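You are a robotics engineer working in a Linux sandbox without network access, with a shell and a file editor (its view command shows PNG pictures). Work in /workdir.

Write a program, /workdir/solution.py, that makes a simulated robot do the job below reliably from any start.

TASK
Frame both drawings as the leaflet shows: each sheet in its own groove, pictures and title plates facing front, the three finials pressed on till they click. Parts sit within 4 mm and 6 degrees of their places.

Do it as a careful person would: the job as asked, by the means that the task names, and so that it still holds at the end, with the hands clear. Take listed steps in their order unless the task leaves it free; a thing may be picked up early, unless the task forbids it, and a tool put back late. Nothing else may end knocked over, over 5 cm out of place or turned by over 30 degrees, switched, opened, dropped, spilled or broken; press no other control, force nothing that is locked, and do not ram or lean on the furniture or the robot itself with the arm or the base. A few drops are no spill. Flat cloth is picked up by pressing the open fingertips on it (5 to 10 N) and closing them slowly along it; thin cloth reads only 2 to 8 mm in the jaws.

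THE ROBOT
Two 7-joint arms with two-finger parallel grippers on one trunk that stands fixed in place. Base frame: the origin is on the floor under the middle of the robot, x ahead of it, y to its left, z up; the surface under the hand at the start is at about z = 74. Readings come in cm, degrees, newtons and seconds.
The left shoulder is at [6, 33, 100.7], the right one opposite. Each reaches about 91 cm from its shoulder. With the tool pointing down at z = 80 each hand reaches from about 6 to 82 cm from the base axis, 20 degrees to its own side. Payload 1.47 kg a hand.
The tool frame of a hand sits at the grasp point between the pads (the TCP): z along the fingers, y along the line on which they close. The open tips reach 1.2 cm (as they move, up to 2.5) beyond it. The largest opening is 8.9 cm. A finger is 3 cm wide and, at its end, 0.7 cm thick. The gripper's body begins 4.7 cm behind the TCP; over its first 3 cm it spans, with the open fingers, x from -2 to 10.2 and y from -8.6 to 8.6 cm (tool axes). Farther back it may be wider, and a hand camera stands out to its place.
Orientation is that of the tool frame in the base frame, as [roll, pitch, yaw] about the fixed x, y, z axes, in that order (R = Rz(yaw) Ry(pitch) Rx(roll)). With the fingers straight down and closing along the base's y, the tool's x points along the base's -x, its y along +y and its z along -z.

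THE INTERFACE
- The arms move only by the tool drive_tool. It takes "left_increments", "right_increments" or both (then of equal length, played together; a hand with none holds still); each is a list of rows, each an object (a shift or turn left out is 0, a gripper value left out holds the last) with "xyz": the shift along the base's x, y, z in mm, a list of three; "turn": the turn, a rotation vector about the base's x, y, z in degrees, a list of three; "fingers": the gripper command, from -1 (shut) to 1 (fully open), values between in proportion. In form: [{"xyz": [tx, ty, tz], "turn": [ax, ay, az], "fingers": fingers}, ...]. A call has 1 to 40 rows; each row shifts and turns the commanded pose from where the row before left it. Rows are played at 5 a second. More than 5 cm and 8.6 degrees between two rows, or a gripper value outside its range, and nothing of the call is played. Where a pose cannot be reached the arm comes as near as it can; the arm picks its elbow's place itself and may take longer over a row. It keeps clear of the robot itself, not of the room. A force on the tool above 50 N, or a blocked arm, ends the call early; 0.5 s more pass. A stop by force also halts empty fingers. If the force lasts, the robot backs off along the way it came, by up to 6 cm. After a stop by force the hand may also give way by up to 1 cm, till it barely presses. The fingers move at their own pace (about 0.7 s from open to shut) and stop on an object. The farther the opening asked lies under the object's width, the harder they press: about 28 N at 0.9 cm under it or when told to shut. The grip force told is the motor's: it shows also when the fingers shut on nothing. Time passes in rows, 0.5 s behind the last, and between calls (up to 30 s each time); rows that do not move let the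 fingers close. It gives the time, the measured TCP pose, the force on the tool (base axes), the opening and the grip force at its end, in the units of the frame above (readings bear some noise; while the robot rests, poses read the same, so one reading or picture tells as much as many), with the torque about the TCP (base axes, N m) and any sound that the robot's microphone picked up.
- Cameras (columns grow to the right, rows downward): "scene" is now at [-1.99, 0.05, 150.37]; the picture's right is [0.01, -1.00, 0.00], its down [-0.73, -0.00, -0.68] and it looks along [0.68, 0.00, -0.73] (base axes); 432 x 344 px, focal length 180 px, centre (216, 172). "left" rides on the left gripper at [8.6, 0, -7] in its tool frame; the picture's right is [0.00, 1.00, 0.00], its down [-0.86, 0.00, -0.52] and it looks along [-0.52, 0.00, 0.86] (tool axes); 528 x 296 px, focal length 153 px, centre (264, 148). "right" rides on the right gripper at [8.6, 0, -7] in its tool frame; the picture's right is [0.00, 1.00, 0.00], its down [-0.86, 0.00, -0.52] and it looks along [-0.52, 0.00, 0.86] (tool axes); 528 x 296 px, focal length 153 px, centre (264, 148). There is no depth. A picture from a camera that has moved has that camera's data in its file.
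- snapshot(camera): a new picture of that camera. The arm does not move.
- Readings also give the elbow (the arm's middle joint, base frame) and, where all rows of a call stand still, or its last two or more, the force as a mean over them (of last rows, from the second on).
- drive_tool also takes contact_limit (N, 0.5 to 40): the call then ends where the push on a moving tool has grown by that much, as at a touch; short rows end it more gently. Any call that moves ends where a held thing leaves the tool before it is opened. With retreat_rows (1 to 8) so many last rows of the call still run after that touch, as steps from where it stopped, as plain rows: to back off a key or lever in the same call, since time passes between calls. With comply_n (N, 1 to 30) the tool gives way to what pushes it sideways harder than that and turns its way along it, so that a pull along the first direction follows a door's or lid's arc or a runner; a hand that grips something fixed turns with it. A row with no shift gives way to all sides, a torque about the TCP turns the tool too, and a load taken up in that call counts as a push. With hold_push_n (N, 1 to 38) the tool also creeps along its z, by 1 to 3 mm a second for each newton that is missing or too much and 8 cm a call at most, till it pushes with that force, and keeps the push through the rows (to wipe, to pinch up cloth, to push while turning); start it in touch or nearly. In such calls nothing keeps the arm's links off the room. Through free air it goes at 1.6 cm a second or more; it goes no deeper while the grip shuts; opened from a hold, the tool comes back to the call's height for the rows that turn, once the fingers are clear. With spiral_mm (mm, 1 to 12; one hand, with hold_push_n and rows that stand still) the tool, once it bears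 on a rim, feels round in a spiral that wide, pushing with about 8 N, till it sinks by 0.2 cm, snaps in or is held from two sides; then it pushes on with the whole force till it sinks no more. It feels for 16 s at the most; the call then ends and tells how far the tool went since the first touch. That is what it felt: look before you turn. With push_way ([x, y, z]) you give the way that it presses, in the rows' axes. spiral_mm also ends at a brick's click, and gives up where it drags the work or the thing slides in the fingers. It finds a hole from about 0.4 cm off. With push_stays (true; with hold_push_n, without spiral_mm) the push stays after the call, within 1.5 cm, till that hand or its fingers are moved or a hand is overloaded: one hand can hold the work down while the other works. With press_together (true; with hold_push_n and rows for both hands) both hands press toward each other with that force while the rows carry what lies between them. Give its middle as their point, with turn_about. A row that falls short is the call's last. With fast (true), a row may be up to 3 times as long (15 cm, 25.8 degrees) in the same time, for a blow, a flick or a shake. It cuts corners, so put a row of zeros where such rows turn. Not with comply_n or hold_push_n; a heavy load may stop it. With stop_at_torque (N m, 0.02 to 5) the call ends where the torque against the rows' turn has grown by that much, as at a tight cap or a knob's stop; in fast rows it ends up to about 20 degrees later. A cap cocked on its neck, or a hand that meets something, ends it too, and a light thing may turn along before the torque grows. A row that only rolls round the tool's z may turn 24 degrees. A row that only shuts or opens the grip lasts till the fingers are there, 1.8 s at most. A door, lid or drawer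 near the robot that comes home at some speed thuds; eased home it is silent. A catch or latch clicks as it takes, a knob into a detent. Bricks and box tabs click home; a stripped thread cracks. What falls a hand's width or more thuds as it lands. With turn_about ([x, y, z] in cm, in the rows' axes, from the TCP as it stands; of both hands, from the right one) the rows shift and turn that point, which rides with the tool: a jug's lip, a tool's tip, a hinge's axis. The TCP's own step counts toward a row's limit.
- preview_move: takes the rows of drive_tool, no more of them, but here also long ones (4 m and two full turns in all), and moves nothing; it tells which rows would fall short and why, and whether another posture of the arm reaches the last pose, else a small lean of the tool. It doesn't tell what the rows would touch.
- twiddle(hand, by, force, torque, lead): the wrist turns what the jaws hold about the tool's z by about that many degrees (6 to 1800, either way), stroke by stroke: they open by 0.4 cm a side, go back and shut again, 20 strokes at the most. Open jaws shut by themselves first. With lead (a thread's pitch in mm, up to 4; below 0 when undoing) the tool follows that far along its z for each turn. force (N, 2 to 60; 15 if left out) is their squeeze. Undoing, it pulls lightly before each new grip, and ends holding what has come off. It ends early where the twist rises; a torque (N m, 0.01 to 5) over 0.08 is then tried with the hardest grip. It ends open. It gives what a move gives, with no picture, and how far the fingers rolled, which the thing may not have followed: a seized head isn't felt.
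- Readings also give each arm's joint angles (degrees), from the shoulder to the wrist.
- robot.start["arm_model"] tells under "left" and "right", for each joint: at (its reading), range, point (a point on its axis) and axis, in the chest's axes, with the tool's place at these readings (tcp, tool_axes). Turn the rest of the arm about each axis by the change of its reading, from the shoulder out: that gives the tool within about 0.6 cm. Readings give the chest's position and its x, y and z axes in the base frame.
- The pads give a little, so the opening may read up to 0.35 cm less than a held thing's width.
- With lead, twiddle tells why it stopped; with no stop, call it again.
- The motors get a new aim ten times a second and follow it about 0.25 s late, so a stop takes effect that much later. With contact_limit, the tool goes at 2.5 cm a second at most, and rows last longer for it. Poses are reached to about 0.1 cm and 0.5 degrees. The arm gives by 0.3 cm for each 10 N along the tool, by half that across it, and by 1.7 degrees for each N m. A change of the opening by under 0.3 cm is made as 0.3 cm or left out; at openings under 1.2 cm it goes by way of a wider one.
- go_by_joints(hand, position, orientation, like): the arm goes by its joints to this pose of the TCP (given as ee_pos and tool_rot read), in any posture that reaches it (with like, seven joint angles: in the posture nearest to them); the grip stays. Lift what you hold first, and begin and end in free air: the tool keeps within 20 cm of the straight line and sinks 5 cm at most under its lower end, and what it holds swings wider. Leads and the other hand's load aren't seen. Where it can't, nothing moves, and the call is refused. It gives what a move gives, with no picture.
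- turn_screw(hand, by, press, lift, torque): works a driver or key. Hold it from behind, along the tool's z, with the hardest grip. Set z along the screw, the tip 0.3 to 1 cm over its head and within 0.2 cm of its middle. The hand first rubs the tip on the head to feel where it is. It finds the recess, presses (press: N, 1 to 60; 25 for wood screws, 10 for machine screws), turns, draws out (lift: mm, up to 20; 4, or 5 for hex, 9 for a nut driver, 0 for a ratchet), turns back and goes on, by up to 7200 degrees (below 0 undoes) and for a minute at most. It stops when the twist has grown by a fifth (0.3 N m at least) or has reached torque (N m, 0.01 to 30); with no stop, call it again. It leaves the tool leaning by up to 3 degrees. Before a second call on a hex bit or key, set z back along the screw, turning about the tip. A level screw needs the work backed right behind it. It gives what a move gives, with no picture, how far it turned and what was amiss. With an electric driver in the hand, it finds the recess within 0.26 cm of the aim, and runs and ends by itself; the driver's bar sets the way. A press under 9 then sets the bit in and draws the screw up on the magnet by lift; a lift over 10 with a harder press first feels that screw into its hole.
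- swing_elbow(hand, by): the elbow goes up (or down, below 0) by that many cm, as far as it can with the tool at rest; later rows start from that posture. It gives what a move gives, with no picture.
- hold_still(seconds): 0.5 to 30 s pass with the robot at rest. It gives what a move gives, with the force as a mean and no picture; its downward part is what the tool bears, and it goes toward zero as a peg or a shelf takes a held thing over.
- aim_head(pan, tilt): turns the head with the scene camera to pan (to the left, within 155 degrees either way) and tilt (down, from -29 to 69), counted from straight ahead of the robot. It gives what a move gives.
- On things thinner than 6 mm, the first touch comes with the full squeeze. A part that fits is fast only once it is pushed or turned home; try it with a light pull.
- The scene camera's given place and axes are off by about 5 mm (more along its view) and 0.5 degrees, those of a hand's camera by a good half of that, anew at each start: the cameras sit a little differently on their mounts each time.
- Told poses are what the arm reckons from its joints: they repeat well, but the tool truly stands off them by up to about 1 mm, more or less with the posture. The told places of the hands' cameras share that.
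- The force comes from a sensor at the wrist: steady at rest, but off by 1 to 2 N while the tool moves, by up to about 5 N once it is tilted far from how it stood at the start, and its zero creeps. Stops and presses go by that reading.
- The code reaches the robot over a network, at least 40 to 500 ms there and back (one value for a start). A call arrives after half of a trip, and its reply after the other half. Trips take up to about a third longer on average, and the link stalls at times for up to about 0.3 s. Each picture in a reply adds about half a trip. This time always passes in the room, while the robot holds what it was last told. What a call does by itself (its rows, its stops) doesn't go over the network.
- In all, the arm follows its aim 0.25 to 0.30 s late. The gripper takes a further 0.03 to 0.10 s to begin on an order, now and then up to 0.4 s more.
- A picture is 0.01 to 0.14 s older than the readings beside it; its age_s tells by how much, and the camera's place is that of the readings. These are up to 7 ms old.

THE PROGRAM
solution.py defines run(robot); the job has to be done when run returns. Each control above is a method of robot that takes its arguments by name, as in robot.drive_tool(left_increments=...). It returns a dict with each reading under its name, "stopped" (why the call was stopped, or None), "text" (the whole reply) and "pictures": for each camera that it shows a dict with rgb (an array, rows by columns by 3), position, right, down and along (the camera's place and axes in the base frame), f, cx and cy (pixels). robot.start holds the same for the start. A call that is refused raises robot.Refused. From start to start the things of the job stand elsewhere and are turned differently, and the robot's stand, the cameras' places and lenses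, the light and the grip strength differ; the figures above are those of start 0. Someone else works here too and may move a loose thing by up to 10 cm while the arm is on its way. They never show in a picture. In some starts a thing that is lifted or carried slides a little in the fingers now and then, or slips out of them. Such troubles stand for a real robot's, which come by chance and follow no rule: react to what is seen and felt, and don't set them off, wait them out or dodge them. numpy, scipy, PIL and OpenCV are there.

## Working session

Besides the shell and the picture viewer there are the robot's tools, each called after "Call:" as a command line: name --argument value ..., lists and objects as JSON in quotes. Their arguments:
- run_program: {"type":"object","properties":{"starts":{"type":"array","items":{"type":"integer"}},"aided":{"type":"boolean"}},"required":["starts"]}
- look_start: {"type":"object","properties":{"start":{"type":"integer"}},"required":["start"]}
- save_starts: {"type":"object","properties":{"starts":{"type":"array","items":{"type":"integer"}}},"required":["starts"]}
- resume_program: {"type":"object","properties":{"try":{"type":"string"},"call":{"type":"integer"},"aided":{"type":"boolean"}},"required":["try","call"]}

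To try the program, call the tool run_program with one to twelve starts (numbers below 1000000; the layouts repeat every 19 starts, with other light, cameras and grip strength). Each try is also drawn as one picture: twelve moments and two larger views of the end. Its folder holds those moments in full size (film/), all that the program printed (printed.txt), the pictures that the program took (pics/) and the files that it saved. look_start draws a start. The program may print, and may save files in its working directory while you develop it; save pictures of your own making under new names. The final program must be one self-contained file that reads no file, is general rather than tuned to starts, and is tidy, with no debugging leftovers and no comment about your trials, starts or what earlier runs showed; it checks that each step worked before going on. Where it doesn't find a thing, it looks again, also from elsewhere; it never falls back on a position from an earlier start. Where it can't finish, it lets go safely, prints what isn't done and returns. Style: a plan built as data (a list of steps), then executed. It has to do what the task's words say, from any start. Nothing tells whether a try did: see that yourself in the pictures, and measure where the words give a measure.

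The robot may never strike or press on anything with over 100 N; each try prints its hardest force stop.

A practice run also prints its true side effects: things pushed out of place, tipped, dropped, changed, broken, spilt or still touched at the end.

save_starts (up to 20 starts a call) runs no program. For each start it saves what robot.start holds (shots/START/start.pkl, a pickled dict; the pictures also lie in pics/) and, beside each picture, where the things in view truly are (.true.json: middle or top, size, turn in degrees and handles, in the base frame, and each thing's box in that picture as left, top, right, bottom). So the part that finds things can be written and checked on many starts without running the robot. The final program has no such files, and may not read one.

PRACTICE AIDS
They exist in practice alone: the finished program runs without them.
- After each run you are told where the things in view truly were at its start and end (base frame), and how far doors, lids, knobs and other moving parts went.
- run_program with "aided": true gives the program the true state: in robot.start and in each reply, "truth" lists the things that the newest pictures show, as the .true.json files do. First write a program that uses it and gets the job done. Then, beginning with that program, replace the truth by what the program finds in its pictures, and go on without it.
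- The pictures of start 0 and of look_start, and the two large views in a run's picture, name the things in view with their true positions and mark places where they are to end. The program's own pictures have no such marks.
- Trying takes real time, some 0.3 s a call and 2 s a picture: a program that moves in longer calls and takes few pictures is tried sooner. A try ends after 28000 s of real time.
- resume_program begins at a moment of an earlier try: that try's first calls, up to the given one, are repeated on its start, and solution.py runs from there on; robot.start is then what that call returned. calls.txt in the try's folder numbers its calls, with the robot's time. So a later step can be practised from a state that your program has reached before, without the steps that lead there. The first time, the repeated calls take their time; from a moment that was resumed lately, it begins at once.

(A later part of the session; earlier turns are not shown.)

```bash
cd /workdir; cat src/e_hunt.py src/f_parts.py
```

```text
# ---------------------------------------------------------------------------- searching by colour

KINDRED = {"walnut": ("walnut", "board"), "board": ("walnut", "board")}


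class Evidence:
    """What some views say for (up to 1) and against (down to -1) a thing of one colour being at a point."""

    def __init__(self, views, colour, others):
        self.views, self.maps = views, []
        for view in views:
            like = view.likeness(colour)
            screened = view.cover([thing for thing in others if thing.shape.colours[0] not in ("beech", "glass")])
            verdict = np.where(screened, like, 2 * like - 1)
            verdict[view.cover(others, KINDRED.get(colour, (colour,))) | view.cover(view.screens)] = 0
            self.maps.append(verdict.astype(np.float32))

    def at(self, points):
        total, count = np.zeros(points.shape[:-1]), 0.3
        for view, verdict in zip(self.views, self.maps):
            pixels, depth = view.project(points)
            columns, rows = np.moveaxis(np.clip(pixels, 0, view.size - 1).astype(int), -1, 0)
            said = np.where(view.shows(pixels, depth, 0), verdict[rows, columns], 0)
            total, count = total + said, count + np.abs(said)
        return total / np.maximum(count, 0.6 * min(len(self.views), 4))

    def on(self, points, poses):
        """The mean verdict on the points of a shape at each of many poses."""
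        return self.at(points @ poses[:, :3, :3].transpose(0, 2, 1) + poses[:, None, :3, 3]).mean(axis=1)

    def of(self, shape, poses):
        """The verdict on a shape at each of many poses. A flat one also has to end where its colour ends."""
        return self.on(shape.filling, poses) - (0.5 * self.on(shape.halo, poses) if shape.flat else 0)

    def overlap(self, thing):
        """From 0 to 1, how well a placed shape's outline and the patch of its colour around it agree."""
        hits, faults = 0.0, 0.1
        for view, verdict in zip(self.views, self.maps):
            scale = view.focal / max(view.project(apply(thing.pose, thing.shape.middle))[1], 5.0)
            inner, edge, near = (view.cover([thing], thing.shape.colours[:1], rim) for rim in (0, 1, 2 + int(1.2 * scale)))
            hits += verdict[inner].clip(0).sum() / scale ** 2
            faults += (verdict[near & ~edge].clip(0).sum() - verdict[inner].clip(None, 0).sum()) / scale ** 2
        return hits / (hits + faults)

    def improve(self, shape, start, spread):
        """A pose near `start` with a better verdict; `spread` is along and about the base's axes."""
        random, best = np.random.default_rng(0), start
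        for scale in (1.0, 0.8, 0.6, 0.4, 0.3):
            steps = random.normal(size=(80, 6)) * spread * scale
            steps[0] = 0
            about = pose(apply(best, shape.middle))
            tries = about @ twist(steps) @ inverse(about) @ best
            best = about @ twist(steps[np.argsort(-self.of(shape, tries))[:6]].mean(axis=0)) @ inverse(about) @ best
        return best

    def sweep(self, shape, rests, spots, count, yaws=range(0, 360, 12)):
        """The best few poses of a shape that rests in one of these ways on one of these spots."""
        poses = []
        for rest in rests:
            lowest = apply(rest, shape.corners - shape.middle)[:, 2].min()
            middles = spots - lowest * Z
            verdicts = self.at(middles[:, None] + shape.radius / 6 * np.vstack([np.eye(3)[:2], -np.eye(3)[:2]])).mean(axis=1)
            middles = middles[np.argsort(-verdicts + 1e-3 * np.random.default_rng(0).random(len(spots)))[:600]]
            for yaw in yaws:
                some = np.repeat([spin(Z, yaw) @ rest @ pose(-shape.middle)], len(middles), axis=0)
                some[:, :3, 3] += middles
                poses.append(some)
        return self.choose(shape, np.concatenate(poses), count)

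    def scatter(self, shape, spots, count):
        """The best few of many poses, turned at random, that pass through places of the shape's colour over these spots."""
        random = np.random.default_rng(0)
        places = (spots[:, None] + np.arange(0.3, 20, 1.2)[:, None] * Z).reshape(-1, 3)
        places = places[np.argsort(-self.at(places) + 0.1 * random.random(len(places)))[:400]]
        poses = twist(np.c_[random.choice(places, 8000), Rotation.random(8000, random_state=0).as_rotvec(degrees=True)])
        return self.choose(shape, poses @ twist(np.c_[-random.choice(shape.filling, 8000), np.zeros((8000, 3))]), count)

    def choose(self, shape, poses, count):
        """The best few of these poses that differ from each other."""
        poses = poses[np.argsort(-self.of(shape, poses))[:3000]]
        found = []
        while len(poses) and len(found) < count:
            found.append(poses[0])
            far = np.linalg.norm(poses[:, :3, 3] - poses[0, :3, 3], axis=1) > shape.radius / 2
            poses = poses[far | (np.einsum("nij,ij->n", poses[:, :3, :3], poses[0, :3, :3]) < 2.4)]
        return found


# ---------------------------------------------------------------------------- the parts of the frame

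Hold = namedtuple("Hold", "tool width opening cost")

# alike: turns of the shape that change nothing
# rests: the ways in which it can stand or lie; stops: the ways in which it may be put down to be taken anew
# mouth: its height over its seat as it first enters; inside: the height under which it is safely in
# play: how far it may be off in x and y as it enters; wobble, slew: how far it may lean and be turned in its rack
Kind = namedtuple("Kind", "name shape alike rests stops holds mouth inside play wobble slew", defaults=[0.4, 0.15])


def holds(points, closings, angles, bites):
    """All ways to take a shape, as tool poses in its frame, each with what speaks against it.

    A point is (place, cost), a closing (axis, width, opening, cost) and a bite (how far the tips
    go past the point, how far the point lies off the middle of the pads, cost).
    """
    result = []
    for (point, a), (axis, width, opening, b), angle, (past, off, c), side in itertools.product(
            points, closings, angles, bites, (1, -1)):
        way = apply(spin(axis, angle), -Z)
        tool = frame(point, way, np.cross(side * axis, way)) @ shift(-off, 0, past - tip_reach(width))
        result.append(Hold(tool, width, opening, a + b + c))
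    return sorted(result, key=lambda hold: hold.cost)


def both_ways(*values):
    return sorted({sign * value for value in values for sign in (1, -1)})


def all_round(*rests):
    return [spin(Z, yaw) @ rest for rest in rests for yaw in range(0, 360, 45)]


HALF_TURN = spin(Z, 180)
CORNER_BITES = [(0.75, off, 4) for off in both_ways(0.75)] + [(0.55, off, 7) for off in both_ways(0.95)]
POST_HOLDS = holds([(z * Z, cost) for z, cost in ((11.2, 0), (9.5, 4), (6.8, 8), (4.0, 12), (1.5, 16), (0.6, 20))],
                   [(Y, 3.0, 5.2, 0), (X, 2.2, 4.4, 6), (Y, 3.0, 3.9, 8), (X, 2.2, 3.1, 14)],
                   both_ways(0, 30, 45, 60, 90, 120), [(2.0, 0, 0), (0.8, 0, 3), (0.1, 0, 9)] + CORNER_BITES)
POST_RESTS = [SAME, spin(X, 90), spin(Y, 90)]
SHEET_CLOSINGS = [(Y, SHEET_THICKNESS, 2.2, 0), (Y, SHEET_THICKNESS, 4.4, 10)]
SHEET_HOLDS = (holds([(12.0 * Z, 0)], SHEET_CLOSINGS, both_ways(0, 15), [(1.5, 0, 0)])
               + holds([((4.0, 0, 12.1), 20)], SHEET_CLOSINGS, (40,), [(1.5, 0, 0)])
               + holds([((-4.0, 0, 12.1), 20)], SHEET_CLOSINGS, (-40,), [(1.5, 0, 0)])
               + [hold for x, z, angle in ((3.9, 6.75, 90), (-3.9, 6.75, -90), (0, 1.5, 180))
                  for hold in holds([((x, 0, z), 10)], SHEET_CLOSINGS, angle + np.array(both_ways(0, 30)), [(1.0, 0, 0)])])
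SHEET_STOPS = all_round(*[spin(X, -55) @ spin(Y, angle) for angle in (0, 90, 180, 270)])
PLATE_ENDS = [(X, 5.6, 7.0, 0), (X, 5.6, 6.4, 8)]
PLATE_HOLDS = (holds([(0.9 * Z, 0)], PLATE_ENDS, both_ways(0, 16, 22, 30, 40),
                     [(past, off, cost) for past, cost in ((0.55, 0), (0.4, 3)) for off in both_ways(0, 0.5)])
               + holds([(1.3 * Z, 20)], PLATE_ENDS, both_ways(30, 38, 45, 55), [(0, off, 0) for off in both_ways(1.5)])
               + holds([(0.4 * Z, 10)], PLATE_ENDS, both_ways(60, 90, 120, 135, 150), [(0, off, 0) for off in both_ways(0, 1.2, 1.5)]))
FINIAL_HOLDS = holds([(2.14 * Z, 0)], [(Y, 1.9, 3.7, 0), (Y, 1.9, 2.8, 8)], both_ways(0, 30, 45, 60, 90),
                     [(1.7, 0, 0), (0.7, 0, 3)] + CORNER_BITES)
RAIL_HOLDS = holds([((x, 0, 0.6), abs(x) * 3) for x in both_ways(0, 4)], [(Y, 3.2, 5.2, 0), (Y, 3.2, 4.2, 8)],
                   both_ways(0, 20), [(1.15, 0, 0), (0.35, 0, 12)])


def post_kind(name, alike):
    return Kind(name, POST, alike, POST_RESTS, all_round(spin(Y, 90), spin(Y, -90), spin(X, 90)), POST_HOLDS, 1.5, 0.95, (0.15, 0.15))


def sheet_kind(name, shape, alike):
    return Kind(name, shape, alike, [spin(X, 90), SAME, spin(Y, 90)], SHEET_STOPS, SHEET_HOLDS, POST_HEIGHT, 9.0, (0.2, 0.14))


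def plate_kind(colour):
    return Kind("plate", title_plate(colour), [SAME], [spin(X, 90), SAME], all_round(spin(X, -90), SAME), PLATE_HOLDS, 1.0, 0.65, (0.13, 0.11), 3.0, 0.8)


END_POST, MIDDLE_POST = post_kind("end post", [SAME]), post_kind("middle post", [SAME, HALF_TURN])
BACKING, PANE = sheet_kind("backing", sheet("board"), [SAME]), sheet_kind("pane", sheet("glass"), [SAME])
POT, LEAF = sheet_kind("drawing", sheet("cream"), [SAME]), sheet_kind("drawing", sheet("blue"), [SAME])
MOUNT = sheet_kind("mount", window_mount(), [SAME])
TOP_RAIL = Kind("rail", RAIL, [SAME, HALF_TURN], [SAME, spin(X, 90)], all_round(SAME)[:4], RAIL_HOLDS,
                PIN_HEIGHT, 1.3, (0.12, 0.12))
KNOB = Kind("finial", FINIAL, [spin(Z, a) for a in range(0, 360, 15)], [SAME, spin(Y, 85)],
            [SAME] + all_round(spin(Y, 85)), FINIAL_HOLDS, PIN_HEIGHT - RAIL_THICKNESS, 0.55, (0.12, 0.12))
SIGNS = {"left": 1, "right": -1}


class Part(Body):
    """A part with its home in the rack of one side and its seat on the plinth."""

    def __init__(self, name, kind, side, home, seat):
        super().__init__(name, kind.shape)
        self.kind, self.side, self.home, self.seat = kind, side, home, seat
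        self.last_seen = self.gripped = self.doubt = self.carry = self.picture = None
        self.shunned, self.folds, self.slide = [], np.empty((0, 3)), 0.0
        self.strayed = self.put_off = False

    @property
    def held(self):
        return isinstance(self.carrier, Hand)

    def take_up(self, carry, place, doubt):
        """Notes that it is gripped, with how far its place in the fingers may be off sideways and in its turn."""
        self.strayed, self.folds, self.slide = self.carrier is None, self.folds[:0], 0.0
        self.carrier, self.carry, self.place, self.gripped, self.doubt = carry.hand, carry, place, place, doubt
        self.shunned.pop()

    def lose(self):
        self.last_seen, self.place, self.carrier = self.pose, None, None


def ways_up(part, at):
    """The poses that a sheet may be taken to have; a plain one has no top."""
    return [at] if part.kind.name == "drawing" else [at, at @ shift(z=SHEET_HEIGHT) @ spin(Y, 180)]


def parts():
    """The kit, by name. In the racks all parts face the robot; the plinth's -x end is its left end."""
    kit = []

    def add(name, kind, side, home, seat, turn=0):
        home = shift(home[0], SIGNS[side] * home[1], home[2]) @ spin(Z, turn - 90)
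        kit.append(Part(name, kind, side, home, pose(seat) @ spin(Z, turn)))

    top = POST_HEIGHT + RAIL_THICKNESS
    for side, sign in SIGNS.items():
        add(f"{side} post", END_POST, side, (2, -4, 0), (-sign * POST_PITCH, POST_LINE, 0), 90 - 90 * sign)
        add(f"{side} finial", KNOB, side, (-5, -4, 0), (-sign * POST_PITCH, POST_LINE, top))
        add(f"{side} title plate", plate_kind("gold" if sign > 0 else "silver"), side, (-10.5, -4, 0.2),
            (-sign * POST_PITCH / 2, PLATE_LINE, 0))
        for groove, kind in enumerate((BACKING, POT if sign > 0 else LEAF, MOUNT, PANE)):
            add(f"{side} {kind.name}", kind, side, (SHEET_SLOTS[kind.name], 6, -1.4),
                (-sign * POST_PITCH / 2, POST_LINE + (1.5 - groove) * GROOVE_PITCH, 0))
    add("middle post", MIDDLE_POST, "left", (2, -9.8, 0), (0, POST_LINE, 0))
    add("middle finial", KNOB, "left", (-5, -9.8, 0), (0, POST_LINE, top))
    kit.append(Part("top rail", TOP_RAIL, "right", shift(0, 9.9, 0.8), shift(0, POST_LINE, POST_HEIGHT)))
    return {part.name: part for part in kit}
```

```bash
cd /workdir; cat src/g_shop.py src/h_motion.py
```

```text
# ---------------------------------------------------------------------------- the workplace

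RACK_TOP, PLINTH_TOP = TABLE + 1.8, TABLE + 2.4
TABLE_FRONT, TABLE_BACK, TABLE_SIDE = 23.0, 85.0, 64.0
FURNITURE = [Placed(Shape(("table", box(200, 200, -10, 0))), shift(TABLE_FRONT + 100, 0, TABLE)),
             Placed(Shape(("leaflet", box(20, 200, 0, 34))), shift(TABLE_BACK + 10, 0, TABLE))]


class Shop:
    """The robot and all that is known of the things around it."""

    def __init__(self, robot):
        self.link = Link(robot)
        self.hands = {side: Hand(self.link, side) for side in SIGNS}
        self.cameras = {name: Camera(name) for name in ("scene", *SIGNS)}
        self.plinth = Body("plinth", PLINTH)
        self.racks = {side: Body(f"{side} rack", rack(sign)) for side, sign in SIGNS.items()}
        self.parts, self.cloth = parts(), []

    @property
    def stands(self):
        return [*self.racks.values(), self.plinth]

    def things(self, *but):
        return [body.placed for body in (*self.stands, *self.parts.values()) if body.known and body not in but]

    def carried_by(self, body):
        return [part for part in self.parts.values() if part.carrier is body]

    def other_hand(self, hand):
        return next(other for other in self.hands.values() if other is not hand)

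    def obstacles(self, hand, *but):
        """What a hand has to keep clear of. The other hand is parked while it moves."""
        other = self.other_hand(hand)
        return Obstacles(self.things(*but) + FURNITURE + [Placed(gripper(FULL_OPENING), other.park)] + limbs(other.chain, other.rest))

    def hands_for(self, place):
        """Both hands, the one on the side of the place first."""
        middle = np.mean([body.pose[1, 3] for body in self.racks.values() if body.known] or 0)
        return sorted(self.hands.values(), key=lambda hand: hand.sign * (middle - place[1]))

    def look(self, name):
        picture = self.link.robot.snapshot(camera=name)["pictures"][name]
        screens = [Placed(gripper(round(hand.opening, 1)), hand.pose) for hand in self.hands.values()]
        screens += [arm for hand in self.hands.values() if hand.side != name for arm in limbs(hand.chain, hand.joints)]
        view = View(self.cameras[name], picture, screens)
        if view.camera.white is None:
            view.balance()
        return view

    def ground(self, spots):
        """The spots, each at the height of the table or of the rack or plinth that stands there."""
        spots = np.array(spots, float)
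        spots[:, 2] = TABLE
        for body in self.stands:
            if body.known:
                spots[body.shape.distance(apply(inverse(body.pose), spots + Z)) < 0, 2] = body.pose[2, 3]
        return spots

    def spots(self, pitch, about=None, within=None):
        """A grid over the table, or over the part of it near a place."""
        spots = corners(np.arange(TABLE_FRONT, TABLE_BACK, pitch), np.arange(-TABLE_SIDE, TABLE_SIDE, pitch), [TABLE])
        if about is not None:
            spots = spots[np.linalg.norm(spots[:, :2] - about[:2], axis=1) < within]
        return self.ground(spots)


# ---------------------------------------------------------------------------- getting about

CEILING, ROOM, SLIDE = 116.0, 1.8, 2.4
HAND_CAMERA = pose((8.6, 0, -7)) @ spin(Y, -31) @ spin(Z, 90)


def crossings(start, goal):
    """Lists of poses that lead to the goal: turning the short way, and with a whole turn more either way."""
    yield [goal]
    for whole in sorted((-360, 360), key=lambda turn: turn * between(start, goal)[1][2]):
        shares = np.linspace(0, 1, 7)[1:]
        yield [pose(at[:3, 3], (spin(Z, whole * share) @ at)[:3, :3]) for share in shares for at in [blend(start, goal, share)]]


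def routes(shop, hand, goal, opening):
    """Paths that rise, cross clear of everything and come down to the goal, each with the joints at its end."""
    load = shop.carried_by(hand)
    obstacles = shop.obstacles(hand, *load)
    fingers = gripper(round(max(opening, hand.opening), 1))

    def clear(tool):
        return obstacles.gap(fingers, tool) > ROOM and all(
            obstacles.gap(part.shape, moved(tool @ part.place, -sag * Z)) > 0.5 * ROOM for part in load for sag in (0, SLIDE))

    start, reach = hand.aim, hand.chain.within_reach
    for leap, which in itertools.product((40, 90), range(3)):
        for height in np.arange(min(start[2, 3], goal[2, 3]), CEILING, 2.0):
            top, end = (at_height(at, max(at[2, 3], height)) for at in (start, goal))
            across = [reach(at) for at in [top] + stations(top, *list(crossings(top, end))[which])]
            if all(map(clear, across[::-1])):
                path = [reach(at) for at in stations(start, top)] + across[1:]
                path += [reach(at) for at in stations(end, goal)[:-1]] + [goal]
                joints = hand.chain.follow(path, hand.joints, leap)
                if joints is not None:
                    yield path, joints
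                    break


def best_route(shop, hand, goal, opening=None, onward=()):
    """The first route that ends in a posture from which the way leads on through other poses, or None."""
    for path, joints in routes(shop, hand, goal, opening or 0.0):
        if hand.chain.follow(map(hand.chain.within_reach, stations(goal, *onward)), joints) is not None:
            return path
    return None


def travel(shop, hand, goal, opening=None, onward=()):
    """Goes to a pose in free air, by way of the park where the arm's posture does not lead there."""
    park(shop, shop.other_hand(hand))
    path = best_route(shop, hand, goal, opening, onward)
    if path is None:
        park(shop, hand)
        path = best_route(shop, hand, goal, opening, onward) or best_route(shop, hand, goal, opening)
    if path is None:
        raise Trouble(f"the {hand.side} hand finds no way to {np.round(goal[:3, 3])}")
    if hand.move(*path, opening=opening, rest=1):
        raise Trouble(f"the {hand.side} hand was stopped on its way")
    way, turn = apart(hand.pose, goal)
    if way > 0.6 or turn > 2.5:
        hand.aim = hand.pose
        raise Trouble(f"the {hand.side} hand fell short of {np.round(goal[:3, 3])}")


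def way_out(tool):
    """The steepest direction in the plane of the pads."""
    return unit(Z - tool[2, 1] * tool[:3, 1])


def above(shop, hand, tool, opening, way=Z):
    """The lowest pose over a tool pose at which the gripper has room all round."""
    obstacles = shop.obstacles(hand, *shop.carried_by(hand))
    rise = next((z for z in np.arange(3.0, 20.0) if obstacles.gap(gripper(opening), moved(tool, z * way)) > ROOM + 0.2), 20.0)
    return hand.chain.within_reach(moved(tool, rise * way))


def park(shop, hand):
    """Takes a hand out of the way and sets its posture right again."""
    if apart(hand.aim, hand.park)[0] > 1:
        top = at_height(hand.aim, hand.park[2, 3])
        plain = [*map(hand.chain.within_reach, stations(hand.aim, top)), pose(hand.park[:3, 3], top[:3, :3])]
        if hand.move(*(best_route(shop, hand, hand.park) or plain)) or hand.pose[2, 3] < hand.park[2, 3] - 5:
            raise Trouble(f"the {hand.side} hand does not get out of the way")
    if np.abs(hand.joints - hand.rest).max() > 20 or apart(hand.pose, hand.aim)[0] > 1:
        hand.swing_home()


def postures(hand, tool, obstacles):
    """The joint angles in which an arm comes to a pose from its park, turning one way round or the other."""
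    for way in itertools.islice(crossings(hand.park, moved(tool, 10 * Z)), 2):
        path = [*map(hand.chain.within_reach, stations(hand.park, *way, pace=12, sweep=24)), tool]
        joints = hand.chain.follow(path, hand.rest, leap=70)
        if joints is not None and (lean(tool) < 25 or min(obstacles.gap(*arm) for arm in limbs(hand.chain, joints)[1:]) > 0):
            yield joints


def discomfort(hand, tool, obstacles):
    """What speaks against the posture that a pose needs; None where the arm does not get there."""
    efforts = []
    for joints in postures(hand, tool, obstacles):
        efforts.append(strain(joints))
        if abs(joints[6]) < 150:
            break
    return min(efforts, default=None)


def viewpoint(shop, hand, body, used, distance):
    """A tool pose from which the hand's camera sees a body well, and otherwise than from the used ones."""
    obstacles, others = shop.obstacles(hand), shop.things(body)
    points, choices = apply(body.pose, body.shape.filling), []
    for side, tilt, farther in itertools.product(range(0, 360, 30), (25, 0, -15), (0, 4, 9, 15)):
        tool = pointing_down((0, 0, 0), side, tilt)
        eye = tool @ HAND_CAMERA
        tool = moved(tool, body.middle - eye[:3, 3] - (distance + farther) * eye[:3, 2])
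        if obstacles.gap(gripper(FULL_OPENING), tool) > ROOM + 0.2:
            eye = tool @ HAND_CAMERA
            again = max([eye[:3, 2] @ (at @ HAND_CAMERA)[:3, 2] for at in used], default=0.0)
            cost = 40 * screened(eye[:3, 3], points, others).mean() + 0.8 * farther + 50 * max(again - 0.6, 0)
            choices.append((cost + 0.02 * apart(hand.aim, tool)[1], tool))
    best = (np.inf, None)
    for cost, tool in sorted(choices, key=lambda choice: choice[0]):
        if cost > best[0]:
            break
        effort = discomfort(hand, tool, obstacles)
        if effort is not None and cost + effort < best[0]:
            best = (cost + effort, tool)
    return best[1]


Grasp = namedtuple("Grasp", "cost tool")
Carry = namedtuple("Carry", "cost hand hold take leave stop", defaults=[None])
RISES = (0.0, 1.5, 3.0, 5.0, 8.0, 12.0)
MOST_LEAN = 62


class Stance:
    """A part at one pose, and how well a hand can hold it there. It may be let go `slack` above that pose."""

    def __init__(self, shop, hand, part, at, slack=0.0):
        self.hand, self.part, self.at, self.grasps = hand, part, at, {}
        self.obstacles, self.itself = shop.obstacles(hand, part), Obstacles([Placed(part.shape, at)])
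        self.floors = np.linspace(0, slack, 12 if slack else 1)

    def tools(self, hold):
        return [tool for turn in self.part.kind.alike for tool in [self.at @ turn @ hold.tool] if lean(tool) < MOST_LEAN]

    def gap(self, hold, tool):
        return min(self.obstacles.gap(gripper(opening), tool) for opening in (hold.opening, hold.width))

    def failures(self, tool):
        """The cost of a grip that has failed before."""
        return 15 * sum(hand is self.hand and np.dot(apart(tool, bad), (1, 0.1)) < 1.2 for hand, bad in self.part.shunned)

    def objections(self, hold, tool):
        """The cost of leaning, of turning the hand, of a grip that has failed and of cloth between the fingers."""
        pinched = np.abs(apply(inverse(tool), self.part.folds) - 0.7 * Z) < (1.7, hold.opening / 2 + 0.4, 2.1)
        return 0.25 * lean(tool) + 0.03 * apart(tool, self.hand.aim)[1] + self.failures(tool) + 8 * np.sqrt(pinched.all(axis=1).sum())

    def grasp(self, hold):
        """The best turn of a hold, with its cost."""
        key = (hold.tool.tobytes(), hold.opening)
        if key in self.grasps:
            return self.grasps[key]
        best = Grasp(np.inf, None)
        for cost, tool in sorted(((self.objections(hold, tool), tool) for tool in self.tools(hold)), key=lambda pair: pair[0]):
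            floor = next((z for z in self.floors if self.gap(hold, moved(tool, z * Z)) > 0.12), None) if cost < best.cost else None
            way = way_out(tool)
            if floor is None or min(self.itself.gap(gripper(hold.opening), moved(tool, z * way)) for z in RISES) < 0.05:
                continue
            gap = min(self.gap(hold, moved(tool, floor * Z + z * way)) for z in RISES[1:])
            effort = discomfort(self.hand, moved(tool, floor * Z), self.obstacles) if gap > 0.12 else None
            if effort is not None:
                cost += effort + 20 * max(0.6 - gap, 0) + 15 * floor / (self.floors[-1] + 0.5)
                best = min(best, Grasp(cost, tool), key=lambda grasp: grasp.cost)
        return self.grasps.setdefault(key, best)


def plan_carry(start, target, limit=np.inf):
    """The best way, cheaper than the limit, to carry a part from one stance to another; or None."""
    best = None
    for hold in start.part.kind.holds:
        if hold.cost < limit and target.tools(hold) and hold.cost + start.grasp(hold).cost < limit:
            cost = hold.cost + start.grasp(hold).cost + target.grasp(hold).cost
            if cost < limit:
                best, limit = Carry(cost, start.hand, hold, start.grasp(hold).tool, target.grasp(hold).tool), cost
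    return best
```

```bash
cd /workdir; cat src/i_find.py
```

```text
# ---------------------------------------------------------------------------- finding parts

Sighting = namedtuple("Sighting", "pose merit")


def home_of(shop, part):
    return shop.racks[part.side].pose @ part.home


def seat_of(shop, part):
    return shop.plinth.pose @ part.seat


def about_middle(shape, turn):
    return pose(shape.middle) @ turn @ pose(-shape.middle)


def underside(shape, at):
    return apply(at, shape.corners)[:, 2].min()


def settled(shop, part, at):
    """The pose, put right where the part nearly rests in one of its usual ways; else None."""
    up = at[2, :3]
    downs = [sign * rest[2, :3] for rest in part.kind.rests for sign in ((1,) if rest is SAME else (1, -1))]
    if part.kind is KNOB:
        downs = [Z, np.r_[np.sin(np.radians(85)) * unit(up[:2] + 1e-9), np.cos(np.radians(85))]]
    nearest = max(downs, key=lambda way: way @ up)
    change = about_middle(part.shape, pose(axes=Rotation.align_vectors([up], [nearest])[0].as_matrix()))
    if np.linalg.norm(apply(change, part.shape.corners) - part.shape.corners, axis=1).max() > 0.8:
        return None
    at = at @ change
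    ground = shop.ground(apply(at, part.shape.filling))[:, 2].max()
    gap = underside(part.shape, at) - ground
    return moved(at, -gap * Z) if abs(gap) < 0.7 else None


def sight(shop, part, views, evidence, start):
    """Fits a loose part to the views. Its merit, up to 1, tells how well edges and colour agree."""
    others, lever = shop.things(part), np.degrees(0.3 / part.shape.radius)

    def fitted(at, spread, bonus):
        fit = fit_edges([(part.shape, SAME)], at, spread, views, others, pose(apply(at, part.shape.middle)))
        edges = fit.share * fit.support / (fit.support + 2) * (apply(fit.pose, part.shape.middle)[0] < TABLE_BACK - 2)
        sunk = max(TABLE - 0.15 - underside(part.shape, fit.pose), 0)
        return Sighting(fit.pose, bonus - 0.3 * sunk + np.sqrt(edges * evidence.overlap(Placed(part.shape, fit.pose))))

    free = fitted(start, [0.3] * 3 + [2 * lever] * 3, 0.0)
    rests = [settled(shop, part, at) for at in (free.pose, start)]
    resting = [fitted(at, [0.2, 0.2, 0.04, 0.2, 0.2, lever], 0.05) for at in rests if at is not None]
    return max([free] + resting, key=lambda seen: seen.merit)


def best_way_round(shop, part, views, evidence, at):
    """The best sighting near a pose, also with the part turned end for end and rolled over."""
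    turns = [SAME] if at[2, 2] > 0.9 else [SAME, spin(at[2, :3] * (1, 1, 0), 180)]
    if part.shape.flat:
        turns = [SAME, spin(Y, 90)]
    rolls = [SAME, spin(Z, 90)] if part.shape is POST else [SAME]
    starts = [at @ about_middle(part.shape, turn @ roll) for turn in turns for roll in rolls]
    return max((sight(shop, part, views, evidence, start) for start in starts), key=lambda seen: seen.merit)


def hunt(shop, part, views, about=None, within=None):
    """The likeliest place of a loose part in the views, on the whole table or near a spot."""
    evidence, shape = Evidence(views, part.shape.colours[0], shop.things(part)), part.shape
    spots = shop.spots(min(1.0, shape.radius / 4), about, within)
    starts = [at for rest in part.kind.rests for at in evidence.sweep(shape, [rest], spots, 2)]
    tumble = np.r_[[shape.radius / 10] * 3, 8, 8, 8]
    tumbled = evidence.sweep(shape, part.kind.rests, spots + 0.4 * shape.radius * Z, 1) + starts[::2]
    if shape.radius > 3:
        scattered = [evidence.improve(shape, at, 1.5 * tumble) for at in evidence.scatter(shape, spots, 16)]
        tumbled += evidence.choose(shape, np.array(scattered), 4)
    starts += [evidence.improve(shape, evidence.improve(shape, start, tumble), tumble / 2) for start in tumbled]
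    starts += [home_of(shop, part), seat_of(shop, part)]
    best = max((sight(shop, part, views, evidence, start) for start in starts), key=lambda seen: seen.merit)
    return max(best, best_way_round(shop, part, views, evidence, best.pose), key=lambda seen: seen.merit)


def presence(shop, part, views, at):
    """How well the views show the part at a pose: above 0.45 if it is there."""
    others = shop.things(part)
    fit = fit_edges([(part.shape, SAME)], at, [0.08, 0.08, 0.05, 1.2, 0.3, 0.5], views, others)
    if COLOURS[part.shape.colours[0]].faint:
        return fit.share + 0.15
    return fit.share + 0.2 * Evidence(views, part.shape.colours[0], others).on(part.shape.filling, fit.pose[None])[0]


def pieces_of(shop, body):
    return [(body.shape, SAME)] + [(part.shape, part.place) for part in shop.carried_by(body) if part.kind is not PANE]


def refit(shop, body, views, start, spread, about=None, focus=np.inf):
    """Fits a rack or the plinth, with all that stands in it."""
    return fit_edges(pieces_of(shop, body), start, spread, views, shop.things(body, *shop.carried_by(body)), about, focus)


def find_stand(shop, body, views, spots, yaws):
    """Looks for a rack or the plinth on these spots of the table; tells whether it is there."""
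    evidence = Evidence(views, body.shape.colours[0], shop.things(body, *shop.carried_by(body)))
    top, starts = PLINTH_TOP if body is shop.plinth else RACK_TOP, []
    for found in evidence.sweep(body.shape, [SAME], spots, 3, yaws):
        if body is shop.plinth:
            found = evidence.improve(body.shape, levelled(found, top), np.array([1, 1, 0, 0, 0, 4]))
            starts += [found, found @ HALF_TURN]
        else:
            starts += [levelled(found, top) @ shift(x, y) for x in (-2, 0, 2) for y in (-2, 0, 2)]
    fits = [refit(shop, body, views, start, [1, 1, 0.1, 0.1, 0.1, 3]) for start in starts]
    fit = max(fits, key=lambda fit: fit.support * fit.share)
    if body.known:
        kept = refit(shop, body, views, body.pose, [0.2, 0.2, 0.1, 0.1, 0.1, 0.5])
        if kept.support * kept.share > 0.85 * fit.support * fit.share:
            return True
    if fit.share > 0.55:
        body.put(levelled(fit.pose, top))
        body.complaints = 0
    return fit.share > 0.55


def find_stands(shop):
    """Finds racks and plinth with the scene camera, turning the head where one does not show."""
    missing = shop.stands
    for aim in (None, (0, 55), (20, 50), (-20, 50)):
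        if aim is not None:
            shop.link.call("aim_head", pan=aim[0], tilt=aim[1])
        views, spots = [shop.look("scene")], shop.spots(1.0)
        spots[:, 2] = TABLE
        for body in list(missing):
            sign = next((SIGNS[side] for side, one in shop.racks.items() if one is body), 0)
            if find_stand(shop, body, views, spots[sign * spots[:, 1] >= 10 * abs(sign)], (0,) if sign else range(0, 180, 12)):
                missing.remove(body)
        if not missing:
            return views[0]
    raise Trouble(f"the {missing[0].name} is not to be seen")


def anchor(shop, body, view, spot):
    """Puts a rack or the plinth where a close view has it, most exactly near a spot. Raises if it has been moved."""
    start = levelled(body.pose, PLINTH_TOP if body is shop.plinth else RACK_TOP)
    about = pose(spot, start[:3, :3])
    fit = refit(shop, body, [view], start, [0.2, 0.2, 0.015, 0.04, 0.04, 0.6], about)
    if fit.length < 25:
        return fit
    if fit.share < 0.56:
        wide = refit(shop, body, [view], start, [0.8, 0.8, 0.015, 0.04, 0.04, 3.0], about)
        fit = wide if wide.share > fit.share + 0.08 else fit
    if fit.share < 0.52 - 0.08 * body.complaints:
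        body.complaints += 1
        raise Trouble(f"the {body.name} is not where it was")
    body.put(refit(shop, body, [view], fit.pose, [0.15, 0.15, 0.05, 0.15, 0.15, 0.3], about, focus=8).pose)
    return fit


def stripes(view, others, at):
    """How strongly the +x face of a post at this pose shows grooves; None where the view does not tell."""
    across = np.arange(-2, 2, 0.1) * GROOVE_PITCH
    points = apply(at, corners([1.1], across, np.arange(1.5, 12.6, 1.0))).reshape(len(across), -1, 3)
    pixels, depth = view.project(points)
    seen = view.shows(pixels, depth).all(axis=0) & ~view.hidden(points[::13].reshape(-1, 3), others).reshape(4, -1).any(axis=0)
    seen &= unit(view.pose[:3, 3] - points[20, 5]) @ at[:3, 0] > 0.3
    seen &= np.linalg.norm(pixels[-1] - pixels[0], axis=1) > 11
    if seen.sum() < 3:
        return None
    lightness = view.sample(view.tints[0], pixels[:, seen])
    lightness -= np.polynomial.polynomial.polyvander(across, 1) @ np.polynomial.polynomial.polyfit(across, lightness, 1)
    return float(np.abs((lightness * np.exp(2j * np.pi * across / GROOVE_PITCH)[:, None]).mean()))


def grooves_turned(shop, part, views):
    """Whether an end post has its grooves on the other side than thought; None where the views do not tell."""
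    faces = [[stripes(view, shop.things(part), part.pose @ turn) for view in views] for turn in (SAME, HALF_TURN)]
    front, back = (max((value for value in face if value is not None), default=None) for face in faces)
    if front is not None and back is not None:
        return back > front
    if front is not None or back is not None:
        return front < 0.025 if back is None else back > 0.025
    return None


def ink(shop, part, views, at):
    """How much darker than its paper the front of a drawing at this pose is, on a grid; NaN where no view shows it."""
    points = apply(at, corners(np.linspace(-4.2, 4.2, 15), [-SHEET_THICKNESS / 2], np.linspace(2, 12, 18)))
    total, count = np.zeros(len(points)), np.zeros(len(points))
    for view in views:
        pixels, depth = view.project(points)
        seen = view.shows(pixels, depth) & ~view.hidden(points, shop.things(part))
        if unit(points.mean(axis=0) - view.pose[:3, 3]) @ at[:3, 1] > 0.35 and seen.mean() > 0.5:
            lightness = view.sample(cv2.GaussianBlur(view.tints[0], (0, 0), 0.3 * view.focal / depth.mean()), pixels)
            total, count = total + seen * (np.median(lightness[seen]) - lightness), count + seen
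    return total / np.where(count > 0, count, np.nan)


def resemblance(shop, part, views, at):
    """From -0.5 to 0.5, how well the views show the drawing's picture on a sheet at this pose; 0 if they do not tell."""
    both = np.array([part.picture, ink(shop, part, views, at)])
    both = both[:, ~np.isnan(both).any(axis=0)]
    if both.shape[1] < 80:
        return 0.0
    (learnt, shared), (_, seen) = np.cov(both)
    return shared / np.sqrt(learnt * max(seen, 0.2 * learnt)) - 0.5


def right_way_round(shop, part, views, at, before):
    """Of the poses with the same outline, the one that is turned least from before, unless a picture says otherwise.
    A plain sheet has its top at its higher end."""
    def merit(turned):
        told = turned[2, 2] if part.picture is None else resemblance(shop, part, views, turned)
        return told - 0.0005 * apart(turned, before)[1]

    turns = [SAME] + [about_middle(part.shape, spin(axis, 180)) for axis in (X, Y, Z) if part.shape.flat]
    return max((at @ turn for turn in turns), key=merit)


def lodge(shop, part):
    """Where a loose part stands just as in its home or its seat, it is taken to be there."""
    for carrier, place in ((shop.racks[part.side], part.home), (shop.plinth, part.seat)):
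        there = carrier.pose @ place
        if np.linalg.norm(apply(there, part.shape.middle) - part.middle) < 0.35 and apart(there, part.pose)[1] < 6:
            part.put(there, carrier)


def folds_near(shop, part, views):
    """Points beside a part that the cloth on the table may take up."""
    outline = apply(part.pose, part.shape.corners)
    low, high = outline.min(axis=0) - 3, outline.max(axis=0) + 3
    points = corners(np.arange(low[0], high[0], 0.6), np.arange(low[1], high[1], 0.6), TABLE + np.arange(0.2, 5, 0.6))
    points = points[part.shape.distance(apply(inverse(part.pose), points)) > 0]
    return points[Evidence(views, "cloth", shop.things()).at(points) > 0.6]


def inspect(shop, part):
    """Looks at a loose part from several sides and notes how it lies; tells whether it was there."""
    hand, views, used = shop.hands_for(part.middle)[0], [], []
    for count in range(1, 6):
        tool = viewpoint(shop, hand, part, used, 15 + 0.8 * part.shape.radius)
        if tool is None:
            break
        used.append(tool)
        try:
            travel(shop, hand, tool, FULL_OPENING)
        except Trouble:
            continue
        views.append(shop.look(hand.side))
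        if len(views) >= 2:
            evidence = Evidence(views, part.shape.colours[0], shop.things(part))
            seen = best_way_round(shop, part, views, evidence, part.pose)
            if seen.merit < 0.72:
                seen = max(seen, hunt(shop, part, views, part.middle, 13), key=lambda one: one.merit)
            if seen.merit > 0.5:
                part.put(right_way_round(shop, part, views, seen.pose, part.pose))
                turned_over = grooves_turned(shop, part, views) if part.kind is END_POST else False
                if turned_over:
                    part.put(part.pose @ HALF_TURN)
                unread = part.picture is not None and part.pose[2, 1] < 0.7 and resemblance(shop, part, views, part.pose) == 0
                if turned_over is not None and seen.merit > 0.8 - 0.05 * count and not (unread and count < 5):
                    part.folds = folds_near(shop, part, views)
                    lodge(shop, part)
                    return True
    return False


def overview(shop, hand, spot, sides=(0, 45, 90)):
    """Views of the table around a spot, from above and from aslant."""
    views = []
    for side in sides:
        tilt = 25 * max(1 - abs(side) / 75, 0)
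        back = heading(side * hand.sign) * (2.5 - side / 14) - 9.5 * X
        goal = hand.chain.within_reach(pointing_down(np.r_[spot[:2], 100.0] + back, side * hand.sign, tilt))
        try:
            travel(shop, hand, above(shop, hand, moved(goal, -3 * Z), FULL_OPENING), FULL_OPENING)
            views.append(shop.look(hand.side))
        except Trouble:
            continue
    return views


def survey(shop):
    """Finds the racks, the plinth and the parts, and learns how the cameras sit on their mounts."""
    for hand in shop.hands.values():
        hand.swing_home()
    for part in shop.parts.values():
        part.place, part.carrier = part.home, shop.racks[part.side]
    scene, views = find_stands(shop), {}
    for side, hand in shop.hands.items():
        views[side] = [shop.look(side)] + overview(shop, hand, shop.racks[side].pose[:3, 3], (90, 45, 0, -60))
        park(shop, hand)
        if len(views[side]) < 4:
            raise Trouble(f"the {side} rack could not be looked over")
        learn_mount(shop, views[side][1:], [shop.racks[side], shop.plinth])
    learn_mount(shop, [scene], shop.stands, trusted=True)
    spots = shop.spots(2.0) + Z
    blue = Evidence([scene] + views["left"] + views["right"], "cloth", shop.things()).at(spots) > 0.6
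    shop.cloth = [Placed(TUFT, pose(spot)) for spot in spots[blue]]
    gone = [part for part in shop.parts.values() if presence(shop, part, views[part.side][1:], part.pose) < 0.45]
    for part in shop.parts.values():
        if part in gone:
            part.lose()
        elif part.kind.name == "drawing":
            part.picture = ink(shop, part, [scene], part.pose)
    for part in gone:
        seen = hunt(shop, part, views[part.side], part.last_seen[:3, 3], 14 + 2.5 * part.shape.radius)
        if seen.merit > 0.45:
            part.put(seen.pose)


def learn_mount(shop, views, bodies, trusted=False):
    """Calibrates the camera of these views on racks and plinth, whose places improve too unless they are trusted."""
    rough = [1.0, 1.0, 0.3, 0.3, 0.3, 1.5]
    for spread in (rough, [0.25, 0.25, 0.2, 0.3, 0.3, 0.5], [0.1, 0.1, 0.1, 0.15, 0.15, 0.15]):
        sightings = []
        for body in bodies:
            others = shop.things(body)
            pieces = pieces_of(shop, body) if spread is rough else [(body.shape, SAME)]
            fits = [fit_edges(pieces, body.pose, spread, [view], others) for view in views]
            matches = [match for fit in fits if fit.share > 0.45 for match in fit.matches]
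            sightings.append((body.pose, ARM_DOUBT if trusted else ON_TABLE, matches))
        for body, at in zip(bodies, calibrate(views[0].camera, sightings)):
            if not trusted:
                body.put(at)
```

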